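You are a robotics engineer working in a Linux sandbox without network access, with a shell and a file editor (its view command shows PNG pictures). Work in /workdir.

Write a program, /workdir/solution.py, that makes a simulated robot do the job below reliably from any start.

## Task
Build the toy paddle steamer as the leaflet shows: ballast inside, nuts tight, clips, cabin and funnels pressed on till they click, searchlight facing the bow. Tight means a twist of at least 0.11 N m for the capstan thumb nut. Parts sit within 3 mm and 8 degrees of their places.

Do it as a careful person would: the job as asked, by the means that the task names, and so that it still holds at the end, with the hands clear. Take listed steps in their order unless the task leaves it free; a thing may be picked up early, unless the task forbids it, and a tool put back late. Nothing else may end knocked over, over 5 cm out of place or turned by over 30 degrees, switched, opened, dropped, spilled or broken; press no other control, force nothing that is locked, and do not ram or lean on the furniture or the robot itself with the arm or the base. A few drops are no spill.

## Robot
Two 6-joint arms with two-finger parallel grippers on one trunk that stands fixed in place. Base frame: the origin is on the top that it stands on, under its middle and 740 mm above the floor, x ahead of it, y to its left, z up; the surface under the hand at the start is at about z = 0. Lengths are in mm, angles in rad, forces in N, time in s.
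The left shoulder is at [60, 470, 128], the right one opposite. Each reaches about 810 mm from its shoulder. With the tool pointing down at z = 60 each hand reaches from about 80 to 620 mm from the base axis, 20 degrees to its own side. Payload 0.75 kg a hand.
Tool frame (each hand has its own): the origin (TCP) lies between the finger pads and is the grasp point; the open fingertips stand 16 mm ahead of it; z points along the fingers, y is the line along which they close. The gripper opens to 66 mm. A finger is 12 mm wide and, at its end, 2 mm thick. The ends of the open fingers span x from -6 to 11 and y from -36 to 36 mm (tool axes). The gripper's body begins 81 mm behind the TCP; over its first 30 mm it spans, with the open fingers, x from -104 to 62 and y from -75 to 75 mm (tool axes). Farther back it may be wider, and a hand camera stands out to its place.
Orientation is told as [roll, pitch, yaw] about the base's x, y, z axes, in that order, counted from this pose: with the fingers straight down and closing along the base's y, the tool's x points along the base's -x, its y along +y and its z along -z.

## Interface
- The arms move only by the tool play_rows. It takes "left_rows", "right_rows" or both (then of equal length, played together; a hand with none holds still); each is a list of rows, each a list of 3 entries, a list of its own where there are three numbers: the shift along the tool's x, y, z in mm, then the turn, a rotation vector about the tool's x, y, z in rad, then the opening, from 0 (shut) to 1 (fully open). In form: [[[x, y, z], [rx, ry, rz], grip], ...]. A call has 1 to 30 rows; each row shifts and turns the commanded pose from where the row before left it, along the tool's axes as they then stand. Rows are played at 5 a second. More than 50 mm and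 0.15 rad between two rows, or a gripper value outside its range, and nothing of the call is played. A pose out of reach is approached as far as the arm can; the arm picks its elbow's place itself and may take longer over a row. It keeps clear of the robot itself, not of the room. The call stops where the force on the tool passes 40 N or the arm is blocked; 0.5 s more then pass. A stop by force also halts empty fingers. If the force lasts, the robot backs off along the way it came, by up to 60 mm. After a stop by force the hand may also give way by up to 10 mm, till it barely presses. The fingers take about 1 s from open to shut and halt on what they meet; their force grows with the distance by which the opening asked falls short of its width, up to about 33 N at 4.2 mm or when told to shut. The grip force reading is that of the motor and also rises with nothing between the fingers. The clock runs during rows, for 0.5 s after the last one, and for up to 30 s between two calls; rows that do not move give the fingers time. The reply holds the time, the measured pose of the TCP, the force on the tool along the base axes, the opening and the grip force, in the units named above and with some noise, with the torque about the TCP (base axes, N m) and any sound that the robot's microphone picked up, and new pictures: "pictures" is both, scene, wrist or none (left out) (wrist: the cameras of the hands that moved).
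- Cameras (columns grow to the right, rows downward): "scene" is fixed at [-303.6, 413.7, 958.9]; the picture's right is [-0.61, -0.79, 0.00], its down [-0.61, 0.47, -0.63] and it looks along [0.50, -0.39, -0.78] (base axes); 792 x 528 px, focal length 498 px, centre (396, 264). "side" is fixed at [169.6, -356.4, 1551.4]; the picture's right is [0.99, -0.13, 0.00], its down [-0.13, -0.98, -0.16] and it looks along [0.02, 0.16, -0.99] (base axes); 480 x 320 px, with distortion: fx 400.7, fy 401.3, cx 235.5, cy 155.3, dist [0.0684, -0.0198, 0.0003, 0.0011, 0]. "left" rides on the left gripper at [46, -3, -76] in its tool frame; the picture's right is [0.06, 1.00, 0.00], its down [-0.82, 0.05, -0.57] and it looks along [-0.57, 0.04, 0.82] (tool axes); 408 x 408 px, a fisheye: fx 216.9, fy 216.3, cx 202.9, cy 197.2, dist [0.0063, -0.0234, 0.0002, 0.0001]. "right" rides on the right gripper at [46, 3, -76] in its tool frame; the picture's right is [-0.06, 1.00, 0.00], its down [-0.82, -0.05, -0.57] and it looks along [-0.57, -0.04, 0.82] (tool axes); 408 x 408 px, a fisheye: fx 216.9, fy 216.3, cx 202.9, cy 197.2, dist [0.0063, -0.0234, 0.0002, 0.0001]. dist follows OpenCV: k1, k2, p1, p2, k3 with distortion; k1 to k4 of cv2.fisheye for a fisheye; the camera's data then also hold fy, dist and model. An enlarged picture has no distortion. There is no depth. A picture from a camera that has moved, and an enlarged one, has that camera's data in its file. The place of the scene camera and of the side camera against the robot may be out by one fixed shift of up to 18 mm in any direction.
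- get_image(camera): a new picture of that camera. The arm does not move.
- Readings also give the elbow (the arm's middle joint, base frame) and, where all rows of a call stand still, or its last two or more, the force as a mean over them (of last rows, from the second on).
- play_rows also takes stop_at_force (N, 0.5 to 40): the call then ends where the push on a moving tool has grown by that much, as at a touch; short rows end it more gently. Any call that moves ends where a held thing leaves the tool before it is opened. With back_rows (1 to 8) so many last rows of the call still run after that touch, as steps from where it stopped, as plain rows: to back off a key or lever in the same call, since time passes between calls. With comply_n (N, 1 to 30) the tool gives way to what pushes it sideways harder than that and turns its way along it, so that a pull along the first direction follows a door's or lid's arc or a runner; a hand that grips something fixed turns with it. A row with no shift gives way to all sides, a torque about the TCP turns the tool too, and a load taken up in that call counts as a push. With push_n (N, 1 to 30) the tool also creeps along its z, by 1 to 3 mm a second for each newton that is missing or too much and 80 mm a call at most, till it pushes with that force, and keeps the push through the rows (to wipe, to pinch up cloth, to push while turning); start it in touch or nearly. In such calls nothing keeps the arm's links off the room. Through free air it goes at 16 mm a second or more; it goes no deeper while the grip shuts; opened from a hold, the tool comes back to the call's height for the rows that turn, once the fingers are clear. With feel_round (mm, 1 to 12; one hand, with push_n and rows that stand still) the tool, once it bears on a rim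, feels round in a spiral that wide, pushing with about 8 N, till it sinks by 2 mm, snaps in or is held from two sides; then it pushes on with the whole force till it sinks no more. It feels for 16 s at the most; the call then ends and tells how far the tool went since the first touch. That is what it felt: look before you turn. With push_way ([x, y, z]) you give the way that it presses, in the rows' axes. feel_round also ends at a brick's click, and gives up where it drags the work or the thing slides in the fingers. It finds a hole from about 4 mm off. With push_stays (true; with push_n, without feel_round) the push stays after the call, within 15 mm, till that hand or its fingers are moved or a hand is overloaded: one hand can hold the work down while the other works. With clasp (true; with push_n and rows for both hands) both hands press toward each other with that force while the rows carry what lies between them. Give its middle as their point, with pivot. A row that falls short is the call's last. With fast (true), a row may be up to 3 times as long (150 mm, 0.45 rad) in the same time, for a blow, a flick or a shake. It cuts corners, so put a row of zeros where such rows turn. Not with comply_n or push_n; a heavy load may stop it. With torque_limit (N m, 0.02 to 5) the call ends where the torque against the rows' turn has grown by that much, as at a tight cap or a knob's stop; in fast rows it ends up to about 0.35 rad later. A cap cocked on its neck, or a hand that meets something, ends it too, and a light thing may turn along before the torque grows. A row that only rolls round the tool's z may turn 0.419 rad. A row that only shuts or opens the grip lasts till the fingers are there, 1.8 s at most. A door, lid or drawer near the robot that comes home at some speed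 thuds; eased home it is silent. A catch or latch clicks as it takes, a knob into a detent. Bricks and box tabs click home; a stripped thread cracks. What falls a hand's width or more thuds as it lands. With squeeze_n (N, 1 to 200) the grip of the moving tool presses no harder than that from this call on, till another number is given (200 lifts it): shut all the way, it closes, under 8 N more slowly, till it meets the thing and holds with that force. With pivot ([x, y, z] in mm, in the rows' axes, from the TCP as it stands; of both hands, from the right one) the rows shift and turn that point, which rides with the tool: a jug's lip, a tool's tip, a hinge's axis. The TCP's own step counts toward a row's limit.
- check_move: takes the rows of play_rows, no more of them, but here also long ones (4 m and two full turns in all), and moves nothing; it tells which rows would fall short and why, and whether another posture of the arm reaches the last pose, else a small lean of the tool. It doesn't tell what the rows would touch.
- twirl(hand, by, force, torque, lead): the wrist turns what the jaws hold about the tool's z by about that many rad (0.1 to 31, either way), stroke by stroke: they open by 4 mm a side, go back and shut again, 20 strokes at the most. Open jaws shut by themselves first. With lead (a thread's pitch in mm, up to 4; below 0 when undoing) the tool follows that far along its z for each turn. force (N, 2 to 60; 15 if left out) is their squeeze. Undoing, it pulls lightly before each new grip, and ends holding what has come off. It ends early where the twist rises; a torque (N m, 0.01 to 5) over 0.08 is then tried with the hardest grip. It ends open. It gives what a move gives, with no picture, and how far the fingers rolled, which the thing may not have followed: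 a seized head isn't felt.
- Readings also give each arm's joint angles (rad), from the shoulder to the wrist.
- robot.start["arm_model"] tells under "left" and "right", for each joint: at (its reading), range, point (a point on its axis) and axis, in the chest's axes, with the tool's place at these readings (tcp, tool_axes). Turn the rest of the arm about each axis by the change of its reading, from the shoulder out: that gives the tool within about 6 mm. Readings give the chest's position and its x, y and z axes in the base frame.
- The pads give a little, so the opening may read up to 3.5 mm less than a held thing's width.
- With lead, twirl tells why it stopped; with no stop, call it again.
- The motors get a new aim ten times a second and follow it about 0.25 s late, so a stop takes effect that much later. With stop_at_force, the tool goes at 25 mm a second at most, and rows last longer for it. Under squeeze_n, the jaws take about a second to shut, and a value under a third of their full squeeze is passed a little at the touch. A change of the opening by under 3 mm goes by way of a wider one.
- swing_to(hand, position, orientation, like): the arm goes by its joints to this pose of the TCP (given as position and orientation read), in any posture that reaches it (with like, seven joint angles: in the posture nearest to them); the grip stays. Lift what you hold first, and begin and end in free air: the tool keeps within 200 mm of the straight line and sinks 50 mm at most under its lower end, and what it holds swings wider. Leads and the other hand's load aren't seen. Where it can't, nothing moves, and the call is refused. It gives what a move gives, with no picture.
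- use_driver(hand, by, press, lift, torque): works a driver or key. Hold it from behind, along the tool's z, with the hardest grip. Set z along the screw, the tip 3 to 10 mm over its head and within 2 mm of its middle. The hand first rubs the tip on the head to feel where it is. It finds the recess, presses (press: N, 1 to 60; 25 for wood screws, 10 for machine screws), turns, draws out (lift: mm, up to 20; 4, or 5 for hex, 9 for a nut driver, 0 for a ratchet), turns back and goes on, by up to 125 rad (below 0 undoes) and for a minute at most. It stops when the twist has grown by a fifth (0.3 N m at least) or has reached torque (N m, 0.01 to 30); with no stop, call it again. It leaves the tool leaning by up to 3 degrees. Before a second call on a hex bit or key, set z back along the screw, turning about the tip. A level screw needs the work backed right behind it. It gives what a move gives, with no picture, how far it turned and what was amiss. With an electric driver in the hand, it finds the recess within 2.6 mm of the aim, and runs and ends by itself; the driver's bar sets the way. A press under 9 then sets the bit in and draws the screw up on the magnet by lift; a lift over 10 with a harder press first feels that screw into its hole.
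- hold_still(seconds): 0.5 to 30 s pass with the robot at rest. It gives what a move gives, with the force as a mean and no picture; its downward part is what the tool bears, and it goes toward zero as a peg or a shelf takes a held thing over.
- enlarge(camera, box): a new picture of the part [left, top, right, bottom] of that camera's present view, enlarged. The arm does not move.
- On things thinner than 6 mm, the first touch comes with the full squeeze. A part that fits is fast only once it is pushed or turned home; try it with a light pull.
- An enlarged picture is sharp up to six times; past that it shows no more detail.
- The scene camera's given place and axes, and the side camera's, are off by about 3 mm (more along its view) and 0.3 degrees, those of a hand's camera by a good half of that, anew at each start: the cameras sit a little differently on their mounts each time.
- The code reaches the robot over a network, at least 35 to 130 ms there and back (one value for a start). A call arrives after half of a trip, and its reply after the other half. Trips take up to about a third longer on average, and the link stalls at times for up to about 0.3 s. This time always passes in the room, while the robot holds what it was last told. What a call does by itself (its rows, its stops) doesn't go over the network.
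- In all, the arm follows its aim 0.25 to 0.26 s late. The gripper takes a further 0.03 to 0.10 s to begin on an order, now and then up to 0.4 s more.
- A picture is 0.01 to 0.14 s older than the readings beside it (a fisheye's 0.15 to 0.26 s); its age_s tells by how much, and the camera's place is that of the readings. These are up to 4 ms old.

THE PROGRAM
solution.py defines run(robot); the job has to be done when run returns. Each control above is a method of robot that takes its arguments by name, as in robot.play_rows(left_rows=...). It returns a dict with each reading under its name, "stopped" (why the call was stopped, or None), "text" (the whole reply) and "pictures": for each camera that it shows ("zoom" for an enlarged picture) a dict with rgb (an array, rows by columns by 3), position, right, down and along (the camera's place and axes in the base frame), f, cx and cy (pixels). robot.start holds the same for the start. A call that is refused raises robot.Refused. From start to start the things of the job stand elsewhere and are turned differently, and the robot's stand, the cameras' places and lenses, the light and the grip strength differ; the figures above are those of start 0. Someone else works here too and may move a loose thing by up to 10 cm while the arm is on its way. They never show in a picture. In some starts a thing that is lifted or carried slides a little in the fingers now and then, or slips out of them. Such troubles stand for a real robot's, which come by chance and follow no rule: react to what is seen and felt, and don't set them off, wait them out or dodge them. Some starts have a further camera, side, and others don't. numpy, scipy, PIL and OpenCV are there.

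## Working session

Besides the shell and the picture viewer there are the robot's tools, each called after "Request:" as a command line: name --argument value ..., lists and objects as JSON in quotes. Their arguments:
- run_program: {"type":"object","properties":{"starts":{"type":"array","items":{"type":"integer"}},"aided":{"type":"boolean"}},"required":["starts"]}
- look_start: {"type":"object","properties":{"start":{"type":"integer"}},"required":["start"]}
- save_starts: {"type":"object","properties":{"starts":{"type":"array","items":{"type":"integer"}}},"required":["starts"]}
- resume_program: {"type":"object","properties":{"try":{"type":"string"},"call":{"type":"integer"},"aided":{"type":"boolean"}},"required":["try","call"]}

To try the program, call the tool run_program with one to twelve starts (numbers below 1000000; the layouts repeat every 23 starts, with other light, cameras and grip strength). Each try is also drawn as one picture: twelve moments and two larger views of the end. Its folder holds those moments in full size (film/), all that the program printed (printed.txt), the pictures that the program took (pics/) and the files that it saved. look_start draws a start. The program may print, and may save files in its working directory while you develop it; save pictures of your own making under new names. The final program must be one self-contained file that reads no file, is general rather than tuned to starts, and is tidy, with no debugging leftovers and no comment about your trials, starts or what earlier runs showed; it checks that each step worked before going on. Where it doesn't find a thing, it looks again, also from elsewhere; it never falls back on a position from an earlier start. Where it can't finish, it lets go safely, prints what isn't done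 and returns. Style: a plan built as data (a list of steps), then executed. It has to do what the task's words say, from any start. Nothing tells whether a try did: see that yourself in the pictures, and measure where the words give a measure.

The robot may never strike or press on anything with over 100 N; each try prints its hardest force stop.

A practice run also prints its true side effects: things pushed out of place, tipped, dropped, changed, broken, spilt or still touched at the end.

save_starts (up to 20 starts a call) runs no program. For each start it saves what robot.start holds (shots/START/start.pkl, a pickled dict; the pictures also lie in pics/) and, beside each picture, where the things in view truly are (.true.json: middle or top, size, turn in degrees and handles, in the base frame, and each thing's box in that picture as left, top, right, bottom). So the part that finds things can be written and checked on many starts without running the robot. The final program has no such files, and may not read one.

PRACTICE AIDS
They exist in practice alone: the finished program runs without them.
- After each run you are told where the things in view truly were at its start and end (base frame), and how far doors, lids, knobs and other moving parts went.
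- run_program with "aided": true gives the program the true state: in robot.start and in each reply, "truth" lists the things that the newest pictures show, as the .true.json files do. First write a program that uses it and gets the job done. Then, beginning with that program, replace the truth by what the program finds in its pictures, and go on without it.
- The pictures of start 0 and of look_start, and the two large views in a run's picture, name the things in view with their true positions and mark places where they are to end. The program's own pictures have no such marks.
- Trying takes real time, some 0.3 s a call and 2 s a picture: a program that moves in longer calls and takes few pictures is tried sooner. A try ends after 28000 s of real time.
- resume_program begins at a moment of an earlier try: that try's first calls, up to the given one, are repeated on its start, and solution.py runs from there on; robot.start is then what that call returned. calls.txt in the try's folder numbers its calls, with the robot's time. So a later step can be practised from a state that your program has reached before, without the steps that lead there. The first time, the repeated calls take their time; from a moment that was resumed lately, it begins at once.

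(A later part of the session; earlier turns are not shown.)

```bash
cd /workdir && wc -l src/* && cat src/a_geometry.py src/b_models.py src/d_arm.py
```

```text
   209 src/a_geometry.py
   178 src/b_models.py
   369 src/c_vision.py
   300 src/d_arm.py
   115 src/e_search.py
   251 src/f_bench.py
    52 src/g_survey.py
   258 src/h_job.py
   245 src/i_build.py
    30 src/j_plan.py
  2007 total
"""Builds the toy paddle steamer with two arms, steered by model-based vision."""
import collections
import copy
import itertools

import cv2
import numpy as np
from scipy.optimize import least_squares
from scipy.spatial.transform import Rotation

PI = np.pi
DEG = PI / 180
UP = np.array([0.0, 0.0, 1.0])
DOWNWARD = np.diag([-1.0, 1.0, -1.0])


# ---------------------------------------------------------------- poses (4 x 4, mm)

def pose(position=(0, 0, 0), axes=None):
    T = np.eye(4)
    T[:3, 3] = position
    if axes is not None:
        T[:3, :3] = axes
    return T


def rot(vector):
    return Rotation.from_rotvec(vector).as_matrix()


def rotvec(axes):
    return Rotation.from_matrix(axes[:3, :3]).as_rotvec()


def at(x=0.0, y=0.0, z=0.0, yaw=0.0):
    return pose((x, y, z), rot([0, 0, yaw]))


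def inv(T):
    return pose(-T[:3, :3].T @ T[:3, 3], T[:3, :3].T)


def apply(T, points):
    return np.asarray(points, float) @ T[:3, :3].T + T[:3, 3]


def yaw_of(T):
    return np.arctan2(T[1, 0] - T[0, 1], T[0, 0] + T[1, 1])


def tilt_of(T):
    return np.arccos(np.clip(T[2, 2], -1, 1))


def wrap(angle, period=2 * PI):
    return (angle + period / 2) % period - period / 2


def norm(v):
    return np.linalg.norm(v, axis=-1)


def unit(v):
    return v / (norm(v)[..., None] + 1e-12)


def nudged(T, step):
    """T shifted and turned about its own origin, along the outer frame's axes."""
    return pose(T[:3, 3] + step[:3], rot(step[3:]) @ T[:3, :3])


def gap(A, B):
    """The step that takes pose A to pose B."""
    return np.r_[B[:3, 3] - A[:3, 3], rotvec(B[:3, :3] @ A[:3, :3].T)]


def lifted(T, height):
    return pose(T[:3, 3] + height * UP, T[:3, :3])


# ---------------------------------------------------------------- meshes

def circle(radius, n=24, x=0.0, y=0.0):
    a = np.arange(n) * 2 * PI / n
    return np.c_[x + radius * np.cos(a), y + radius * np.sin(a)]


def rectangle(length, width, x=0.0, y=0.0):
    return np.array([[1, 1], [-1, 1], [-1, -1], [1, -1]]) * [length / 2, width / 2] + [x, y]


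def rounded(length, width, radius, x=0.0):
    arc = np.arange(4) * PI / 6
    corners = rectangle(length - 2 * radius, width - 2 * radius, x)
    return np.concatenate([c + radius * np.c_[np.cos(arc + k * PI / 2), np.sin(arc + k * PI / 2)]
                           for k, c in enumerate(corners)])


def spoked(outlines, centre):
    """Convex outlines, each given corners on the same rays from a centre."""
    spokes = np.concatenate(outlines) - centre
    angles = np.unique(np.arctan2(spokes[:, 1], spokes[:, 0]).round(6))
    rays = np.c_[np.cos(angles), np.sin(angles)]
    result = []
    for outline in outlines:
        normals = (np.roll(outline, -1, axis=0) - outline)[:, ::-1] * [1, -1]
        reach = np.sum(normals * (outline - centre), axis=1) / np.maximum(rays @ normals.T, 1e-9)
        result.append(centre + rays * reach.min(axis=1, keepdims=True))
    return result


def loft(colour, *levels, place=None):
    """A surface through closed outlines (points, z): from below outwards, up, then inwards."""
    loops = np.array([np.c_[outline, np.full(len(outline), z)] for outline, z in levels])
    colours = [colour] * (len(loops) - 1) if isinstance(colour, str) else list(colour)
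    return (loops if place is None else apply(place, loops)), colours


def lathe(colour, profile, x=0.0, y=0.0, place=None, n=24):
    return loft(colour, *[(circle(r, n, x, y), z) for r, z in profile], place=place)


def prism(colour, outline, low, high, place=None):
    hub = np.tile(np.mean(outline, axis=0), (len(outline), 1))
    return loft(colour, (hub, low), (outline, low), (outline, high), (hub, high), place=place)


def block(colour, length, width, low, high, x=0.0, y=0.0, place=None):
    return prism(colour, rectangle(length, width, x, y), low, high, place)


def decal(colour, outline, place):
    return loft(colour, (outline, 0.02), (np.tile(np.mean(outline, axis=0), (len(outline), 1)), 0.02), place=place)


class Mesh:
    """Triangles (to hide and to paint), boxes (to keep clear of) and edge pieces (to match against pictures).

    The edges of the vague lofts are not matched; rounding is the radius of the others' edges.
    """

    def __init__(self, *lofts, vague=(), rounding=0.0):
        self.rounding = rounding
        triangles, paint, edges = [], [], []
        self.boxes = np.array([(loops.min(axis=(0, 1)), loops.max(axis=(0, 1))) for loops, _ in (*lofts, *vague)])
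        self.boxes = self.boxes[np.ptp(self.boxes, axis=1).min(axis=1) > 0.1]
        for number, (loops, colours) in enumerate((*lofts, *vague)):
            a, d = loops[:-1], loops[1:]
            b, c = np.roll(a, -1, axis=1), np.roll(d, -1, axis=1)
            normal = unit(np.cross(c - a, d - b))
            for corners in ((a, b, c), (a, c, d)):
                triangles.append(np.stack(corners, axis=2).reshape(-1, 3, 3))
                paint += [colour for colour in colours for _ in range(a.shape[1])]
            if number >= len(lofts):
                continue
            for k, ring in enumerate(loops):
                low, high = max(k - 1, 0), min(k, len(colours) - 1)
                marked = low == high or colours[low] != colours[high]
                edges.append((ring, np.roll(ring, -1, axis=0), normal[low], normal[high], marked))
            for k in range(len(colours)):
                edges.append((a[k], d[k], normal[k], np.roll(normal[k], 1, axis=0), False))
        triangles = np.concatenate(triangles)
        normals = np.cross(triangles[:, 1] - triangles[:, 0], triangles[:, 2] - triangles[:, 0])
        solid = norm(normals) > 1e-6
        self.triangles, self.normals, self.paint = triangles[solid], unit(normals[solid]), np.array(paint)[solid]
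        start, end, left, right = (np.concatenate([e[i] for e in edges]) for i in range(4))
        marked = np.concatenate([np.full(len(e[0]), e[4]) for e in edges])
        bend = np.sum(left * right, axis=1)
        faced = (norm(end - start) > 1e-6) & (norm(left) > 0.5) & (norm(right) > 0.5)
        keep = np.flatnonzero(faced & (marked | (bend < 0.99995)))
        pieces = np.ceil(norm(end - start)[keep] / 4).astype(int)
        self.source = index = np.repeat(keep, pieces)
        self.share = 1 / np.repeat(pieces, pieces)
        self.begin = np.concatenate([np.arange(n) / n for n in pieces])
        self.ends = start, end
        self.run = (end - start)[index] * self.share[:, None]
        self.start = start[index] + (end - start)[index] * self.begin[:, None]
        self.left, self.right, self.sharp = left[index], right[index], (marked | (bend < 0.72))[index]
        convex = (np.sum(np.cross(left, right) * (end - start), axis=1) < 0) & (bend < 0.72) & (bend > -0.5)
        self.core = (-(left + right) / np.maximum(1 + bend, 0.5)[:, None] * convex[:, None])[index]
        self.points = np.unique(self.triangles.reshape(-1, 3).round(3), axis=0)
        self.middle = (self.points.min(axis=0) + self.points.max(axis=0)) / 2
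        self.radius = norm(self.points - self.middle).max()
        area, chance = norm(normals[solid]), np.random.default_rng(0)
        face = chance.choice(len(area), 500, p=area / area.sum())
        self.spots = np.sum(self.triangles[face] * chance.dirichlet([1, 1, 1], 500)[..., None], axis=1)
        self.spot_normals, self.spot_paint = self.normals[face], self.paint[face]

    def hides(self, eye, points):
        """Which of the points (own frame) lie behind this body, seen from the eye."""
        rays = points - eye
        reach = norm(rays)
        rays = rays / reach[:, None]
        along = rays @ (self.middle - eye)
        near = np.flatnonzero((along ** 2 + self.radius ** 2 > np.sum((self.middle - eye) ** 2))
                              & (along - self.radius < reach))
        hidden = np.zeros(len(points), bool)
        if len(near):
            depth = np.sum((self.triangles[:, 0] - eye) * self.normals, axis=1)
            front = depth < 0
            corners = self.triangles[front] - eye
            rays = rays[near]
            inside = np.ones((len(near), len(corners)), bool)
            for i in range(3):
                inside &= rays @ np.cross(corners[:, i], corners[:, i - 1]).T >= 0
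            ray, face = np.nonzero(inside)
            slope = np.sum(rays[ray] * self.normals[front][face], axis=1)
            hidden[near[ray[depth[front][face] / np.minimum(slope, -1e-9) < reach[near][ray] - 0.6]]] = True
        return hidden


# ---------------------------------------------------------------- the kit (mm; z up from the foot, x to the bow)

def boat_outline(stern, shoulder, bow, half):
    a = np.linspace(-PI / 2, PI / 2, 21)
    return np.r_[np.c_[shoulder + (bow - shoulder) * np.cos(a), half * np.sin(a)], [[stern, half], [stern, -half]]]


def peg(colour, radius, low, high, x=0.0, y=0.0, n=24):
    return lathe(colour, [(radius, low), (radius, high), (0, high)], x, y, n=n)


def tube(colour, outer, inner, low, high, x=0.0, y=0.0, n=24):
    return lathe(colour, [(outer, low), (outer, high), (inner, high), (inner, low), (outer, low)], x, y, n=n)


def hull_mesh():
    outlines = boat_outline(-95.2, 79.5, 170, 55.1), boat_outline(-95.2, 78, 162, 52), rounded(134, 74, 4, 15.1)
    top, keel, well = spoked(outlines, [15.0, 0.0])
    hull = Mesh(loft("blue", (top, 40), (well, 40)),
                *[decal("blue", rectangle(74.8, 15.6, -132.6, y), at(z=31.3)) for y in (-47, 47)],
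                *[block("blue", 5.4, 13.6, 31.3, 42.6, -135.5 + x, y) for x in (-7.4, 7.4) for y in (-47, 47)],
                *[peg("steel", 2.9, 40, 57.4, x, n=12) for x in (-68.2, 98.3)],
                vague=[*[block("blue", 74.8, 15.6, 0, 31.3, -132.6, y) for y in (-47, 47)],
                       loft("blue", (keel, 0), (top, 32), (top, 40)), loft("blue", (well, 40), (well, 7), (well * 0, 7))])
    walls = [(-95, -52, -55, 55), (-52, 82, 37, 55), (-52, 82, -55, -37), (82, 125, -55, 55), (125, 150, -47, 47), (150, 170, -34, 34)]
    hull.boxes = np.r_[hull.boxes[:-2], [[(x0, y0, 0), (x1, y1, 40)] for x0, x1, y0, y1 in walls], [[(-52, -37, 0), (82, 37, 7)]]]
    return hull


def deck_mesh():
    outline = boat_outline(-127, 42.5, 127, 52.2)
    return Mesh(loft("tan", (outline, 4), (outline * 0, 4)), block("tan", 100, 46.5, 4, 15, -28.8),
                *[peg("tan", 5.5, 4, 15.8, -109, y) for y in (-35, 35)], tube("tan", 10, 6.6, 4, 21, 107),
                *[decal("any", circle(3.4, 16, x), at(z=4)) for x in (-107.2, 59.2)],
                vague=[loft("tan", (outline * 0, 0), (outline, 0), (outline, 4))], rounding=0.4)


def windows(count, pitch, length, height, z, half_width, yaw):
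    wall = at(yaw=yaw) @ pose((0, half_width, z), rot([-PI / 2, 0, 0]))
    return [decal("glass", rectangle(length, height, (k - (count - 1) / 2) * pitch), wall) for k in range(count)]


def cabin_mesh():
    return Mesh(block("white", 107.7, 54.7, 0, 34), block("white", 29.5, 29.5, 34, 42, -28),
                *[peg("white", 5.5, 34, 46, 36, y) for y in (-17, 17)],
                *[w for yaw in (0, PI) for w in windows(6, 16.85, 11.2, 13.5, 20.5, 27.35, yaw)], rounding=1.2)


def wheel_mesh():
    axle = pose((0, 0, 29), rot([-PI / 2, 0, 0]))
    rims = [lathe("red", [(22, y), (29, y), (29, y + 3), (22, y + 3), (22, y)], place=axle, n=32) for y in (-23, 20)]
    return Mesh(*rims, *[lathe(colour, [(0, -y), (r, -y), (r, y), (0, y)], place=axle)
                         for colour, r, y in (("red", 7, 37), ("steel", 4, 54))],
                vague=[lathe("red", [(0, -22), (27, -22), (27, 22), (0, 22)], place=axle)])


def crown_mesh():
    star = np.tile([1, 0.918, 0.88, 0.918], 8)[:, None] * circle(1, 32)
    return Mesh(loft("yellow", (circle(10.3, 32), 0), (circle(10.3, 32), 8.2), (12.8 * star, 13), (10.5 * star, 13),
                     (circle(6.6, 32), 9), (circle(6.6, 32), 0), (circle(10.3, 32), 0)))


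def searchlight_mesh():
    lamp = lathe(["yellow"] * 5 + ["lens"], [(0, -10.3), (4.5, -10.3), (8.4, -5.2), (8.4, 8), (9.4, 8), (9.4, 10.4), (0, 10.4)],
                 place=pose((0, 0, 21), rot([0, PI / 2, 0])))
    return Mesh(lathe("yellow", [(0, 0), (10.3, 0), (10.3, 13.4), (0, 13.4)]), lamp)


def tray_mesh(*holders):
    levels = [(302, 272, 8, 0), (302, 272, 8, 9), (292, 262, 4, 9), (292, 262, 4, 4)]
    tray = Mesh(loft("grey", *[(rounded(*size), z) for *size, z in levels], (rounded(0, 0, 0), 4)), *holders, rounding=1.5)
    rims = [[(x - a, y - b, 0), (x + a, y + b, 10)]
            for x, y, a, b in ((148, 0, 3, 136), (-148, 0, 3, 136), (0, 133, 151, 3), (0, -133, 151, 3))]
    tray.boxes = np.r_[tray.boxes[1:], rims, [[(-150, -135, 0), (150, 135, 4)]]]
    return tray


def leaflet_mesh():
    lean = pose(axes=rot([0, -60 * DEG, 0]))
    sheet = Mesh(decal("white", rectangle(305, 426, 152.5), lean))
    steps = np.linspace(0, 305, 13)[:, None] * lean[[0, 2], 0]
    sheet.boxes = np.array([[(x, -215, 0), (250, 215, z)] for x, z in zip(steps[:-1, 0], steps[1:, 1])])
    return sheet


def finger_mesh(side):
    levels = [(-32, 26, 3, 34, -80), (-29, 30, 3, 26, -50), (-24, 28, 3, 25, -40), (-22, 21.5, 2, 23, -37),
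              (-2, 10.3, -1, 2.5, 17), (4, 4, 0, 0, 17)]
    return Mesh(loft("black", *[(rectangle(x1 - x0, y1 - y0, (x0 + x1) / 2, side * (y0 + y1) / 2), z)
                                for x0, x1, y0, y1, z in levels]))


def fingertip_mesh(side):
    """The outline of a fingertip as the hand's camera sees it."""
    corners = np.array([(14.68, 21.76, -20), (8.94, -0.18, 16.74), (-1.2, -0.27, 16.74), (-14.21, 3.35, -20)])
    corners = corners[::side] * [1, side, 1]
    hub = np.tile(corners.mean(axis=0), (4, 1))
    tip = Mesh(loft("black", (corners[:, :2], corners[:, 2]), (hub[:, :2], hub[:, 2])))
    tip.sharp &= tip.source < 3
    return tip


TORUS = np.arange(13) * PI / 6 - PI / 2
SQUARE = [rectangle(36, 36), rectangle(30, 30)]
MESHES = {
    "hull": hull_mesh(),
    "deck": deck_mesh(),
    "cabin": cabin_mesh(),
    "paddle wheel": wheel_mesh(),
    "crown": crown_mesh(),
    "searchlight": searchlight_mesh(),
    "ballast": Mesh(block(["steel", "any", "steel"], 80, 30, 0, 16), rounding=1.5),
    "clip": Mesh(block("yellow", 28, 16, 12.4, 16), *[block("yellow", 3.2, 16, 0, 12.4, x) for x in (-12.4, 12.4)],
                 rounding=0.6),
    "life ring": Mesh(lathe("orange or white", np.c_[10.05 + 3.8 * np.cos(TORUS), 3.8 + 3.8 * np.sin(TORUS)], n=32)),
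    "nut": Mesh(lathe("black", [(0, 0), (8.7, 0), (8.7, 15), (12, 15), (12, 25), (6, 26.5), (0, 27)])),
    "funnel": Mesh(lathe(["black", "black", "red", "black", "black", "black", "black"],
                         [(0, 0), (8.7, 0), (8.7, 45.3), (8.7, 56), (8.7, 65.5), (5.6, 65.5), (5.6, 74), (0, 74)])),
    "wheelhouse": Mesh(loft("white", (SQUARE[0], 0), (SQUARE[0], 28), (SQUARE[1], 28), (SQUARE[1], 0), (SQUARE[0], 0)),
< truncated lines 343-402 >
...---------------------- arms

STIFFNESS = np.array([160.0, 200.0, 400.0, 58.0, 145.0, 14.0]) * 1000   # N mm per rad, joint by joint
SLACK = np.array([1.8, 16.0, 6.0, 1.5, 2.2, 2.0]) / 1000                # half of each joint's friction band, rad
OFFSET_SPREAD = np.array([1.0, 2.0, 2.0, 3.0, 3.0, 3.0]) * DEG          # how far the joints may be from their readings
FULL_OPENING = 66.0


class Trouble(Exception):
    """A step cannot go on as planned."""


class Lost(Trouble):
    """The part has left the fingers."""


def turned(axis, angles):
    c, s = np.cos(angles), np.sin(angles)
    R = np.zeros(np.shape(angles) + (3, 3))
    i, j = (axis + 1) % 3, (axis + 2) % 3
    R[..., axis, axis], R[..., i, i], R[..., j, j], R[..., j, i], R[..., i, j] = 1, c, c, s, -s
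    return R


class Chain:
    """Base turn, two links and a roll-pitch-roll wrist. All joints at zero point straight up."""

    def __init__(self, model, chest, tool):
        used = [i for i, axis in enumerate(model["axis"]) if norm(np.array(axis)) > 0.5]
        points = apply(chest, np.array(model["point"])[used])
        self.shoulder = points[1]
        self.upper, self.fore = norm(points[2] - points[1]), norm(points[4] - points[2])
        self.hand = norm(apply(chest, model["tcp"]) - points[4])
        rest = np.array(model["at"])[used]
        signs = np.sign(np.sum(self.jacobian(self.solve(tool))[3:].T * np.array(model["axis"])[used], axis=1))
        q = self.solve(tool, signs * rest)
        limits = q[:, None] + signs[:, None] * (np.array(model["range"])[used] - rest[:, None])
        self.low, self.high = limits.min(axis=1), limits.max(axis=1)
        self.joints = lambda readings: q + signs * (np.array(readings)[used] - rest)

    def frames(self, q):
        """Each joint's axes after its turn, and the elbow, wrist and tool points."""
        axes = [turned(2, q[..., 0])]
        for i, axis in enumerate((1, 1, 2, 1, 2), 1):
            axes.append(axes[-1] @ turned(axis, q[..., i]))
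        elbow = self.shoulder + self.upper * axes[1][..., 2]
        wrist = elbow + self.fore * axes[2][..., 2]
        return axes, elbow, wrist, wrist + self.hand * axes[5][..., 2]

    def forward(self, q):
        axes, _, _, tip = self.frames(q)
        T = np.zeros(q.shape[:-1] + (4, 4))
        T[..., :3, :3], T[..., :3, 3], T[..., 3, 3] = axes[5], tip, 1
        return T

    def jacobian(self, q, point=None):
        axes, elbow, wrist, tip = self.frames(q)
        spins = np.array([R[:, k] for R, k in zip(axes, (2, 1, 1, 2, 1, 2))])
        pivots = np.array([self.shoulder, self.shoulder, elbow, wrist, wrist, wrist])
        return np.c_[np.cross(spins, (tip if point is None else point) - pivots), spins].T

    def solve(self, T, near=None):
        """Joint angles for tool poses, elbow up; not a number where they are out of reach."""
        w = T[..., :3, 3] - self.hand * T[..., :3, 2] - self.shoulder
        cosine = (np.sum(w ** 2, axis=-1) - self.upper ** 2 - self.fore ** 2) / (2 * self.upper * self.fore)
        bend = np.where(np.abs(cosine) < 1, np.arccos(np.clip(cosine, -1, 1)), np.nan)
        turn = np.arctan2(w[..., 1], w[..., 0])
        lean = (np.arctan2(np.hypot(w[..., 0], w[..., 1]), w[..., 2])
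                - np.arctan2(self.fore * np.sin(bend), self.upper + self.fore * cosine))
        R = np.swapaxes(turned(2, turn) @ turned(1, lean + bend), -1, -2) @ T[..., :3, :3]
        q = np.stack([turn, lean, bend, np.arctan2(R[..., 1, 2], R[..., 0, 2]),
                      np.arccos(np.clip(R[..., 2, 2], -1, 1)), np.arctan2(R[..., 2, 1], -R[..., 2, 0])], axis=-1)
        return q if near is None else near + wrap(q - near)

    def room(self, q):
        """How far the joints are from their limits and from stretched postures, in rad; below 0 if beyond."""
        room = np.minimum(q - np.maximum(self.low, [-2.1, -9, 0.3, -1.6, 0.2, -9]),
                          np.minimum(self.high, [2.1, 9, 9, 1.6, 9, 9]) - q).min(axis=-1)
        return np.nan_to_num(room, nan=-1.0)

    def elbow_corners(self, q):
        """Two points at the upper arm's far end, which stands out behind the elbow."""
        axes, elbow, _, _ = self.frames(q)
        return elbow[..., None, :] + np.array([[-59, 25, -12], [-59, -25, -12]]) @ np.swapaxes(axes[1], -1, -2)


def between(A, B, count):
    """Poses along the straight way from A to B, without A."""
    step = gap(A, B)
    return np.array([nudged(A, step * k / count) for k in range(1, count + 1)])


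class Arm:
    """One arm. Poses and joint angles are the true ones as far as the offsets are known."""

    def __init__(self, robot, side):
        self.robot, self.side, start = robot, side, robot.start
        chest = pose(start["chest position"], np.array(start["chest axes"]).T)
        self.chain = Chain(start["arm_model"][side], chest, self.told_pose(start))
        self.lens = View(start["pictures"][side])
        self.told_mount = inv(self.told_pose(start)) @ self.lens.T
        self.mount = self.told_mount.copy()
        self.offsets = np.zeros(6)
        self.opening, self.heard, self.wood = 1.0, "", None
        self.read(start)
        self.forget_aim()

    def told_pose(self, reply):
        axes = Rotation.from_euler("xyz", reply[self.side + "_orientation"]).as_matrix() @ DOWNWARD
        return pose(reply[self.side + "_position"], axes)

    def read(self, reply):
        angles = self.chain.joints(reply[self.side + "_joint angles"])
        solved = self.chain.solve(self.told_pose(reply), angles)
        self.told = solved if np.all(np.abs(solved - angles) < 0.05) else angles
        self.width = reply[self.side + "_gripper_width"]
        self.force = np.array(reply.get(self.side + "_mean force", reply[self.side + "_force"]))
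        self.twist, self.reply = reply[self.side + "_wrist_torque"][2], reply
        self.heard += "".join(line for line in reply.get("text", "").splitlines() if line.startswith("heard"))
        trace(self)  # dev

    @property
    def q(self):
        return self.told + self.offsets

    @property
    def tool(self):
        return self.chain.forward(self.q)

    def wound_up(self):
        """How far the motors' aim lies beyond the first three joints, from the force they report."""
        wrist = self.chain.frames(self.told)[2]
        return -self.chain.jacobian(self.told, wrist)[:3].T @ self.force / STIFFNESS

    def forget_aim(self):
        """After a stop the motors' aim is no longer the one sent: reckon it anew."""
        self.aim = self.told + self.wound_up()
        self.edges = np.array([-SLACK, SLACK])
        self.heading = np.zeros(6)

    def send(self, aims, rest=1, **options):
        """Play the motors' aims, one a row where the row limits allow it. Returns why it stopped, if it did."""
        rows, before = [], self.chain.forward(self.aim)
        for T in self.chain.forward(np.array(aims)):
            step = gap(before, T)
            count = int(max(norm(step[:3]) / 49, norm(step[3:]) / 0.147)) + 1
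            for after in between(before, T, count):
                row = inv(before) @ after
                rows.append([row[:3, 3].tolist(), rotvec(row).tolist(), self.opening])
                before = after
        return self.play(rows, aims[-1], rest, **options)

    def roll(self, angle, pace=0.41, rest=2, **options):
        """Turn the last joint alone, by at most the pace a row."""
        count = int(abs(angle) / pace) + 1
        self.heading[5] = np.sign(angle)
        rows = [[[0, 0, 0], [0, 0, angle / count], self.opening]] * count
        return self.play(rows, self.aim + angle * np.eye(6)[5], rest, **options)

    def play(self, rows, aim, rest, **options):
        rows, self.aim = rows + [[[0, 0, 0], [0, 0, 0], self.opening]] * rest, np.array(aim)
        for first in range(0, len(rows), 30):
            self.read(self.robot.play_rows(**{self.side + "_rows": rows[first:first + 30]}, **options))
            if self.reply["stopped"]:
                self.forget_aim()
                return self.reply["stopped"]
        if np.any(np.abs(self.aim - self.told - self.wound_up()) > 0.15):
            self.forget_aim()
        return None

    def follow(self, path, rest=1, free=True):
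        """Go along joint angles, always aiming past them by the friction that is in the way."""
        path, start = np.array(path) - self.offsets, self.told
        heading, lead, aims, turns = self.heading, self.aim - self.told, [], np.zeros(6, bool)
        moving = np.zeros(6, bool)
        for before, after in zip([start, *path], path):
            ahead = (after if len(path) > 12 else path[-1]) - before
            now = np.abs(ahead) > 0.0003
            turns = np.where(now, np.sign(ahead) != heading, turns) | (turns & (len(path) <= 12))
            heading = np.where(now, np.sign(ahead), heading)
            lead = np.where(now, np.where(heading > 0, self.edges[1], self.edges[0]), lead)
            moving |= now
            if not aims and turns.any():
                aims.append(start + lead)
            aims.append(after + lead)
        self.heading = heading
        stopped = self.send(aims, rest)
        if free and not stopped and self.heading.any():
            self.learn_friction(moving, turns & (np.abs(path[-1] - start) < 0.06))
        return stopped

    def learn_friction(self, moved, turned_back):
        """A joint that has just moved rests at one edge of its friction band."""
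        for j in np.flatnonzero(moved):
            this = int(self.heading[j] > 0)
            change = self.aim[j] - self.told[j] - self.edges[this, j]
            width = self.edges[1, j] - self.edges[0, j] + self.heading[j] * change * turned_back[j]
            self.edges[this, j] += change
            self.edges[1 - this, j] = self.edges[this, j] - self.heading[j] * np.clip(width, 0.6 * SLACK[j], 3 * SLACK[j])

    def line(self, T, speed=150.0, rest=2, free=True):
        step = gap(self.tool, T)
        count = int(max(norm(step[:3]), 300 * norm(step[3:])) / (0.2 * speed)) + 1
        path = self.chain.solve(between(self.tool, T, count), self.q)
        if self.chain.room(path[-1]) < -0.1 or np.isnan(path).any():
            raise Trouble("a pose is out of reach")
        return self.follow(path, rest, free)

    def settle(self, T, within=1.2, speed=60.0, tries=3):
        """Bring the tool to a pose, correcting until the readings agree."""
        for _ in range(tries):
            if self.line(T, speed, rest=3):
                raise Trouble("the arm was stopped on its way")
            miss = gap(self.tool, T)
            if max(norm(miss[:3]), 80 * norm(miss[3:])) < within:
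                break

    def wrist_turn(self, point, step):
        """The turns of the wrist's joints that shift a point of the tool in x and y and turn the tool about z."""
        return np.r_[0, 0, 0, np.linalg.solve(self.chain.jacobian(self.q, point)[[0, 1, 5], 3:], step)]

    def nudge(self, point, step):
        """A fine correction by the wrist alone, whose joints have the least friction."""
        return self.follow([self.q + self.wrist_turn(point, step)], rest=3)

    def relax(self):
        """Take the aim of the shoulder and elbow into the middle of their friction, where they do not creep."""
        middle = self.told + self.edges.mean(axis=0)
        self.send([self.aim + (middle - self.aim) * [0, 1, 0.5, 0, 0, 0]], rest=2)

    def way_down(self, point):
        """How a point of the tool moves per mm that it sinks when the shoulder alone turns, and that turn."""
        swing = self.chain.jacobian(self.q, point)[:3, 1]
        return swing / -swing[2], -1 / swing[2]

    def dip(self, point, depth, straight_after=np.inf, rest=3):
        """Lower or raise a point of the tool by the shoulder alone: with the other joints at rest it strays least.

        Past a given depth the wrist makes up for the shoulder's arc.
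        """
        way, turn = self.way_down(point)
        sunk = np.linspace(0, depth, int(abs(depth) / 4) + 2)
        aims = self.aim + np.maximum(sunk - straight_after, 0)[:, None] * self.wrist_turn(point, [-way[0], -way[1], 0])
        aims[:, 1] = self.told[1] + self.edges[int(depth > 0), 1] + sunk * turn
        self.heading[1] = np.sign(depth)
        return self.send(aims, rest)

    def wiggle(self, point, angle):
        """Turn to and fro about the upright through a point, so that a part bearing on a rim can slide in."""
        turn = self.wrist_turn(point, [0, 0, angle])
        self.heading = np.zeros(6)
        return self.send([self.aim + share * turn for share in (0.5, 1, 1, 0, -1, -1, 0, 0.6, 0, -0.3, 0)], rest=3)

    def pressing(self, point, force):
        """The motors' aim at which the tool, resting as it is, pushes with a force at a point."""
        lead = self.chain.jacobian(self.q, point)[:3].T @ force / STIFFNESS
        return self.told + self.edges.mean(axis=0) + lead + np.clip(lead, -SLACK, SLACK)

    def press(self, point, newtons, rest=3):
        self.heading = np.zeros(6)
        return self.send(np.linspace(self.aim, self.pressing(point, -newtons * UP), 5)[1:], rest)

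    def ease(self):
        """Stop pushing, and stay."""
        self.heading = np.zeros(6)
        self.send(np.linspace(self.aim, self.told + self.edges.mean(axis=0), 3)[1:])

    def grip(self, width, **options):
        self.opening = float(np.clip(width / FULL_OPENING, 0, 1))
        self.send([self.aim], **options)

    def camera(self, q=None):
        return self.chain.forward(self.q if q is None else q) @ self.mount

    def fingers(self):
        return [(mesh, self.tool @ at(y=side * self.width / 2)) for mesh, side in zip(FINGERS, (1, -1))]

    def links(self):
        """Rough bodies of the whole arm, which hide the table from the fixed camera."""
        axes, elbow, _, tip = self.chain.frames(self.q)
        origins = self.chain.shoulder, self.chain.shoulder, elbow, tip
        return [(mesh, pose(origin, axes[k])) for mesh, origin, k in zip(LINKS, origins, (0, 1, 2, 5))]

    def placed(self, picture):
        view = View(picture, self.wood)
        view.told = self.chain.solve(view.T @ inv(self.told_mount), self.told)
        if not np.all(np.abs(view.told - self.told) < 0.05):
            view.told = self.told
        view.T, view.fingers = self.camera(view.told + self.offsets), self.fingers()
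        return view

    def look(self, points=None, margin=6.0):
        """A picture of the hand's camera: the whole of it, or enlarged round some points."""
        self.lens.T = self.camera()
        box = None if points is None else self.lens.box(points, margin)
        if box is None or box[2] - box[0] > 0.75 * self.lens.size[0]:
            return self.placed(self.robot.get_image(camera=self.side)["pictures"][self.side])
        return self.placed(self.robot.enlarge(camera=self.side, box=box)["pictures"]["zoom"])
```

```bash
cd /workdir && cat src/i_build.py src/j_plan.py
```

```text
class Builder(Workplace):
    """Takes parts, carries them over and fits them."""

    def __init__(self, robot):
        super().__init__(robot)
        self.fitted = {}

    def seat_of(self, step):
        return self.fitted[step.on].T @ step.seat

    # -- choosing grips

    @staticmethod
    def pick_rise(name):
        return max(MESHES[name].points[:, 2].max() - KINDS[name].height + 40, 90 if name == "deck" else 55)

    def pairings(self, name, take, give):
        """The cheapest way to combine costs by lean and yaw of taking a part and of giving it: cost, lean, yaw."""
        kind = KINDS[name]
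        period = 2 * PI / kind.order if kind.order and name != "crown" else 1e-4
        alike = np.abs(wrap(kind.yaws[:, None] - kind.yaws, period)) < 0.01
        total = take + np.where(alike, give[:, None], np.inf).min(axis=2)
        lean, yaw = np.unravel_index(np.argmin(total), total.shape)
        return total[lean, yaw], LEANS[lean], kind.yaws[yaw]

    def plan(self, step, things):
        """Which of these parts to take, with which arm and grip, and where to set it down if it has to change hands."""
        bench, name, rise = self.bench, step.name, self.pick_rise(step.name)
        give = {arm: bench.grasp_costs(arm, name, lifted(self.seat_of(step), 2), step.depth + 25, things) for arm in self.arms}
        if step.finish == "screw":
            for costs in give.values():
                costs[1:] = np.inf
        take = {(thing, arm): bench.grasp_costs(arm, name, thing.T, rise, [thing]) for thing in things for arm in self.arms}
        ways = [(*self.pairings(name, costs, give[arm]), thing, arm, None) for (thing, arm), costs in take.items()]
        best = min(ways, key=lambda way: way[0])
        detour = 8.0 + 6 * (name in ("mast", "funnel", "deck"))
        last = min(self.arms, key=lambda arm: give[arm].min())
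        (thing, first), costs = min(take.items(), key=lambda item: item[1].min())
        if best[0] > costs.min() + give[last].min() + detour:
            for spot in bench.relay_spots(thing, (first, last)):
                for yaw in np.arange(0, 360 / KINDS[name].order, 30) * DEG if KINDS[name].order in (1, 2, 4) else [0.0]:
                    T = at(*spot, yaw)
                    there = {arm: bench.grasp_costs(arm, name, T, rise, [thing]) for arm in {first, last}}
                    cost, lean, turn = self.pairings(name, costs, there[first])
                    ways.append((cost + self.pairings(name, there[last], give[last])[0] + detour, lean, turn, thing, first, T))
                best = min(ways, key=lambda way: way[0])
                if best[0] < costs.min() + give[last].min() + detour + 3:
                    break
        cost, lean, yaw, thing, arm, relay = best
        log("plan", name=name, cost=cost, lean=lean / DEG, yaw=yaw / DEG, side=arm.side, at=thing.T[:3, 3], relay=None if relay is None else relay[:3, 3])  # dev
        if cost > 150:
            raise Trouble(f"no grip on the {name} has room")
        return thing, arm, grasp_pose(name, yaw, lean), relay

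    def best_seat(self, seat, rise):
        """Of the look-alike poses on a seat, the turn at which the held part is best let down."""
        turns = variants(self.held.name)
        tools = lifted(seat, 2) @ turns @ inv(self.in_hand)
        costs = self.bench.costs(self.holder, tools, roomy_opening(self.held.name), rise)
        if costs.min() > 150:
            raise Trouble(f"the {self.held.name} cannot be brought there as it is held")
        return turns[np.argmin(costs)]

    # -- taking and setting down

    def take(self, step):
        """Pick up a part for this step. Returns where it has to be set down, if it has to."""
        if not self.bench.likeliest(step.name):
            self.find_again(step.name)
        things = self.bench.likeliest(step.name)
        if not things:
            raise Trouble(f"no {step.name} has been found")
        for _ in range(4):
            thing, arm, grasp, relay = self.plan(step, things)
            planned, arm.opening = thing.T, 1.0
            self.travel(arm, arm.chain.solve(lifted(planned @ grasp, self.pick_rise(step.name))))
            self.locate(arm, thing)
            change = gap(planned, thing.T)
            if norm(change[:3]) < 8 and norm(change[3:]) < 5 * DEG:
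                break
            things = [thing]
        arm.opening = roomy_opening(step.name) / FULL_OPENING
        arm.settle(lifted(thing.T @ grasp, self.pick_rise(step.name) - 25), within=2.5, speed=120, tries=2)
        arm.settle(lifted(thing.T @ grasp, 6), within=2.0, speed=80, tries=2)
        close = arm.look(apply(thing.T, thing.mesh.points))
        found = self.refine(close, step.name, thing.T, close.fingers + self.bench.screens([thing]))
        log("close", view=close, name=step.name, T=found.T, score=found.score, moved=gap(thing.T, found.T), tool=arm.tool)  # dev
        if found.score < 0.4:
            arm.line(lifted(arm.tool, self.pick_rise(step.name)))
            raise Missing(thing)
        thing.T = found.T
        arm.settle(thing.T @ grasp, within=1.0)
        before = arm.tool  # dev
        arm.grip(0)
        in_hand = inv(arm.tool) @ thing.T
        log("grip", name=step.name, width=arm.width, miss=gap(thing.T @ grasp, before), shift=gap(before, arm.tool), text=arm.reply["text"][:0])  # dev
        if abs(arm.width - KINDS[step.name].width + 1) > 4.5:
            self.let_go(arm, self.pick_rise(step.name))
            raise Trouble(f"the fingers did not close on the {step.name} as they should")
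        in_hand[1, 3] -= apply(in_hand, [KINDS[step.name].x, 0, KINDS[step.name].height])[1]
        self.held, self.holder, self.in_hand = thing, arm, in_hand
        self.bench.things.remove(thing)
        arm.line(lifted(arm.tool, 40), speed=80)
        self.check_hold()
        return relay

    def let_go(self, arm, rise, opening=FULL_OPENING):
        arm.ease()
        arm.grip(opening)
        self.held = self.holder = None
        arm.line(lifted(arm.tool, rise), speed=80)

    def set_down(self, spot):
        arm, thing = self.holder, self.held
        spot = spot @ self.best_seat(spot, 40)
        self.travel(arm, arm.chain.solve(lifted(spot, 40) @ inv(self.in_hand)))
        self.see_held(arm.look(apply(arm.tool @ self.in_hand, thing.mesh.points)))
        arm.settle(lifted(spot, 7) @ inv(self.in_hand), within=2.0)
        self.check_hold()
        foot = (arm.tool @ self.in_hand)[:3, 3]
        arm.dip(foot, foot[2] - spot[2, 3] + 5)
        log("down", name=thing.name, z=(arm.tool @ self.in_hand)[2, 3] - spot[2, 3])  # dev
        thing.T = levelled(arm.tool @ self.in_hand, spot[2, 3])
        self.bench.things.append(thing)
        self.let_go(arm, self.pick_rise(thing.name), min(roomy_opening(thing.name) + 6, FULL_OPENING))

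    # -- fitting

    def see_mouth(self, step, turn):
        """Measure the held part and the one it goes on in one picture. Returns its pose where they will meet."""
        arm, parent = self.holder, self.fitted[step.on]
        mouth = step.seat @ turn @ at(z=step.depth)
        points = np.r_[apply(arm.tool @ self.in_hand, self.held.mesh.points), apply(parent.T @ step.seat, self.held.mesh.points)]
        view = arm.look(points, 8)
        self.see_held(view)
        fit = Fit([view], alone(parent.mesh), parent.T, firmness(1.0, 0.5, 2.5 if parent.name == "mast" else 0.3, 0.7),
                  screens=view.fingers + self.held_body() + self.bench.screens([parent]), reach=(2.5, 1.5, 1, 0.6, 0.4))
        log("mouth", view=view, name=parent.name, T=fit.T, support=fit.support, seen=fit.seen, moved=gap(parent.T, fit.T), held=self.held_body()[0][1], hname=self.held.name)  # dev
        T = fit.T if fit.support > 0.4 else parent.T
        return (levelled(T @ mouth) if parent.name == "mast" else T @ mouth)

    def trim(self, mouth):
        """Correct the arm until the part, let down by the shoulder, would meet the mouth squarely."""
        arm = self.holder
        arm.relax()
        for _ in range(7):
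            part = arm.tool @ self.in_hand
            miss = gap(part, mouth)
            miss[:3] -= arm.way_down(part[:3, 3])[0] * -miss[2]
            if norm(miss[:2]) < 0.35 and abs(miss[5]) * self.held.mesh.radius < 0.4:
                break
            arm.nudge(0.7 * miss * [1, 1, 0, 0, 0, 1], part[:3, 3])
        log("trim", tries=_, miss=miss * [1, 1, 1, 57.3, 57.3, 57.3], above=part[2, 3] - mouth[2, 3])  # dev

    def enter(self, step, turn):
        """Start the held part on its peg or in its hole, trying round about if it lands on the rim."""
        arm, bite = self.holder, min(step.depth, 7)
        for x, y in SEARCH:
            if step.name != "deck":
                self.see_boat(arm)
            mouth = self.see_mouth(step, turn)
            arm.settle(lifted(mouth, 5) @ inv(self.in_hand), within=1.8)
            self.check_hold()
            mouth = self.see_mouth(step, turn)
            aside = levelled(arm.tool @ pose(axes=DOWNWARD))[:3, :3] @ [x, y, 0]
            self.trim(pose(mouth[:3, 3] + aside, mouth[:3, :3]))
            foot = (arm.tool @ self.in_hand)[:3, 3]
            for action in (lambda: arm.dip(foot, foot[2] - mouth[2, 3] + bite + 4),
                           lambda: arm.wiggle(mouth[:3, 3], 2.5 / self.held.mesh.radius),
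                           lambda: arm.press(mouth[:3, 3], 2.0) or arm.wiggle(mouth[:3, 3], 2.5 / self.held.mesh.radius)):
                action()
                miss = gap(mouth, arm.tool @ self.in_hand)
                log("dip", name=step.name, aside=(x, y), miss=np.r_[miss[:3] @ levelled(arm.tool @ pose(axes=DOWNWARD))[:3, :3], miss[3:] / DEG], view=arm.look(apply(mouth, self.held.mesh.points), 10))  # dev
                if -miss[2] > bite / 2 or step.name == "ballast":
                    return mouth
            arm.ease()
            arm.dip(mouth[:3, 3], -20)
        raise Trouble(f"the {step.name} does not go on")

    def push_home(self, step, mouth):
        arm = self.holder
        left = (arm.tool @ self.in_hand)[2, 3] - mouth[2, 3] + step.depth
        if left > 4 and step.finish != "screw":
            arm.line(lifted(arm.tool, -left), speed=40, free=False)
        for newtons in (3, 6, 9, 12) if step.finish == "click" else (1.5,):
            arm.press(apply(arm.tool @ self.in_hand, [0, 0, KINDS[step.name].height]), newtons)
            left = (arm.tool @ self.in_hand)[2, 3] - mouth[2, 3] + step.depth
            log("press", newtons=newtons, left=left, force=arm.force, heard=arm.heard)  # dev
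            if "snap" in arm.heard or "click" in arm.heard or arm.reply["stopped"]:
                break

    def screw_down(self):
        arm = self.holder
        for _ in range(6):
            arm.read(self.robot.twirl(hand=arm.side, by=31, force=15, torque=0.16, lead=1.0))
            log("twirl", text=arm.reply["text"], z=arm.tool[2, 3], view=arm.look())  # dev
            if arm.reply["stopped"]:
                break
        arm.opening = arm.width / FULL_OPENING
        arm.forget_aim()

    def fit(self, step):
        """Fit the held part, let go of it and see that it sits."""
        arm, thing = self.holder, self.held
        turn = self.best_seat(self.seat_of(step), step.depth + 25)
        if step.name == "deck":
            self.peek_at_boat(arm, lifted(self.seat_of(step) @ turn, step.depth + 25) @ inv(self.in_hand))
        self.travel(arm, arm.chain.solve(lifted(self.seat_of(step) @ turn, step.depth + 25) @ inv(self.in_hand)))
        arm.heard = ""
        mouth = self.enter(step, turn)
        self.push_home(step, mouth)
        if step.finish == "screw":
            self.screw_down()
        thing.place = self.fitted[step.on].place @ step.seat @ turn
        thing.T = self.hull.T @ thing.place
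        self.bench.things.append(thing)
        self.fitted[step.label] = thing
        self.let_go(arm, self.pick_rise(step.name) - 15, roomy_opening(step.name))
        self.check_seat(arm, step)

    def check_seat(self, arm, step):
        thing = self.fitted[step.label]
        arm.grip(FULL_OPENING)
        self.see_boat(arm)
        view = arm.look(apply(thing.T, thing.mesh.points), 12)
        fit = Fit([view], alone(thing.mesh), thing.T, firmness(2, 3, 3, 5), screens=view.fingers + self.bench.screens([thing]),
                  reach=(4, 2.5, 1.5, 1, 0.6))
        miss = gap(at(), inv(thing.T) @ fit.T)
        log("seat", view=view, name=step.name, T=fit.T, support=fit.support, seen=fit.seen, miss=miss * [1, 1, 1, 57.3, 57.3, 57.3])  # dev

    def do(self, step):
        for _ in range(6):
            try:
                relay = self.take(step)
            except Missing as missing:
                self.bench.things.remove(missing.thing)
                if not self.bench.likeliest(step.name):
                    self.find_again(step.name, missing.thing.middle)
                continue
            if relay is None:
                return self.fit(step)
            self.set_down(relay)
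        raise Trouble(f"the {step.name} cannot be brought to its place")


# ---------------------------------------------------------------- the leaflet

SEARCH = [(0, 0), (0.9, 0), (-0.9, 0), (0, 0.8), (0, -0.8), (1.7, 0), (-1.7, 0)]   # mm along the tool's x and y

# Each part goes on an earlier one: its seat in that one's frame, how deep they engage, and how it is made fast.
Step = collections.namedtuple("Step", "label name on seat depth finish")
PLAN = [
    Step("paddle wheel", "paddle wheel", "hull", at(-135.5, 0, 6.6), 11, "lay"),
    Step("ballast", "ballast", "hull", at(15, 0, 8), 4, "lay"),
    Step("port clip", "clip", "hull", at(-135.5, 47, 31.3), 11.3, "click"),
    Step("starboard clip", "clip", "hull", at(-135.5, -47, 31.3), 11.3, "click"),
    Step("deck", "deck", "hull", at(39, 0, 40), 17.4, "lay"),
    Step("port life ring", "life ring", "deck", at(-109, 35, 4), 11.8, "lay"),
    Step("starboard life ring", "life ring", "deck", at(-109, -35, 4), 11.8, "lay"),
    Step("stern nut", "nut", "hull", at(-68.2, 0, 44), 13.4, "screw"),
    Step("bow nut", "nut", "hull", at(98.3, 0, 44), 13.4, "screw"),
    Step("cabin", "cabin", "deck", at(-28.8, 0, 4), 11, "click"),
    Step("port funnel", "funnel", "cabin", at(36, 17, 32.6), 12.4, "click"),
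    Step("starboard funnel", "funnel", "cabin", at(36, -17, 32.6), 12.4, "click"),
    Step("wheelhouse", "wheelhouse", "cabin", at(-28, 0, 32.6), 8.2, "lay"),
    Step("port crown", "crown", "port funnel", at(z=65.5), 8.5, "lay"),
    Step("starboard crown", "crown", "starboard funnel", at(z=65.5), 8.5, "lay"),
    Step("roof", "roof", "wheelhouse", at(z=21), 7, "lay"),
    Step("mast", "mast", "deck", at(107, 0, 4), 17, "lay"),
    Step("searchlight", "searchlight", "roof", at(z=11), 10, "lay"),
    Step("basket", "basket", "mast", at(z=50), 54, "lay"),
    Step("pennant", "pennant", "mast", at(z=82), 22, "lay"),
]
```

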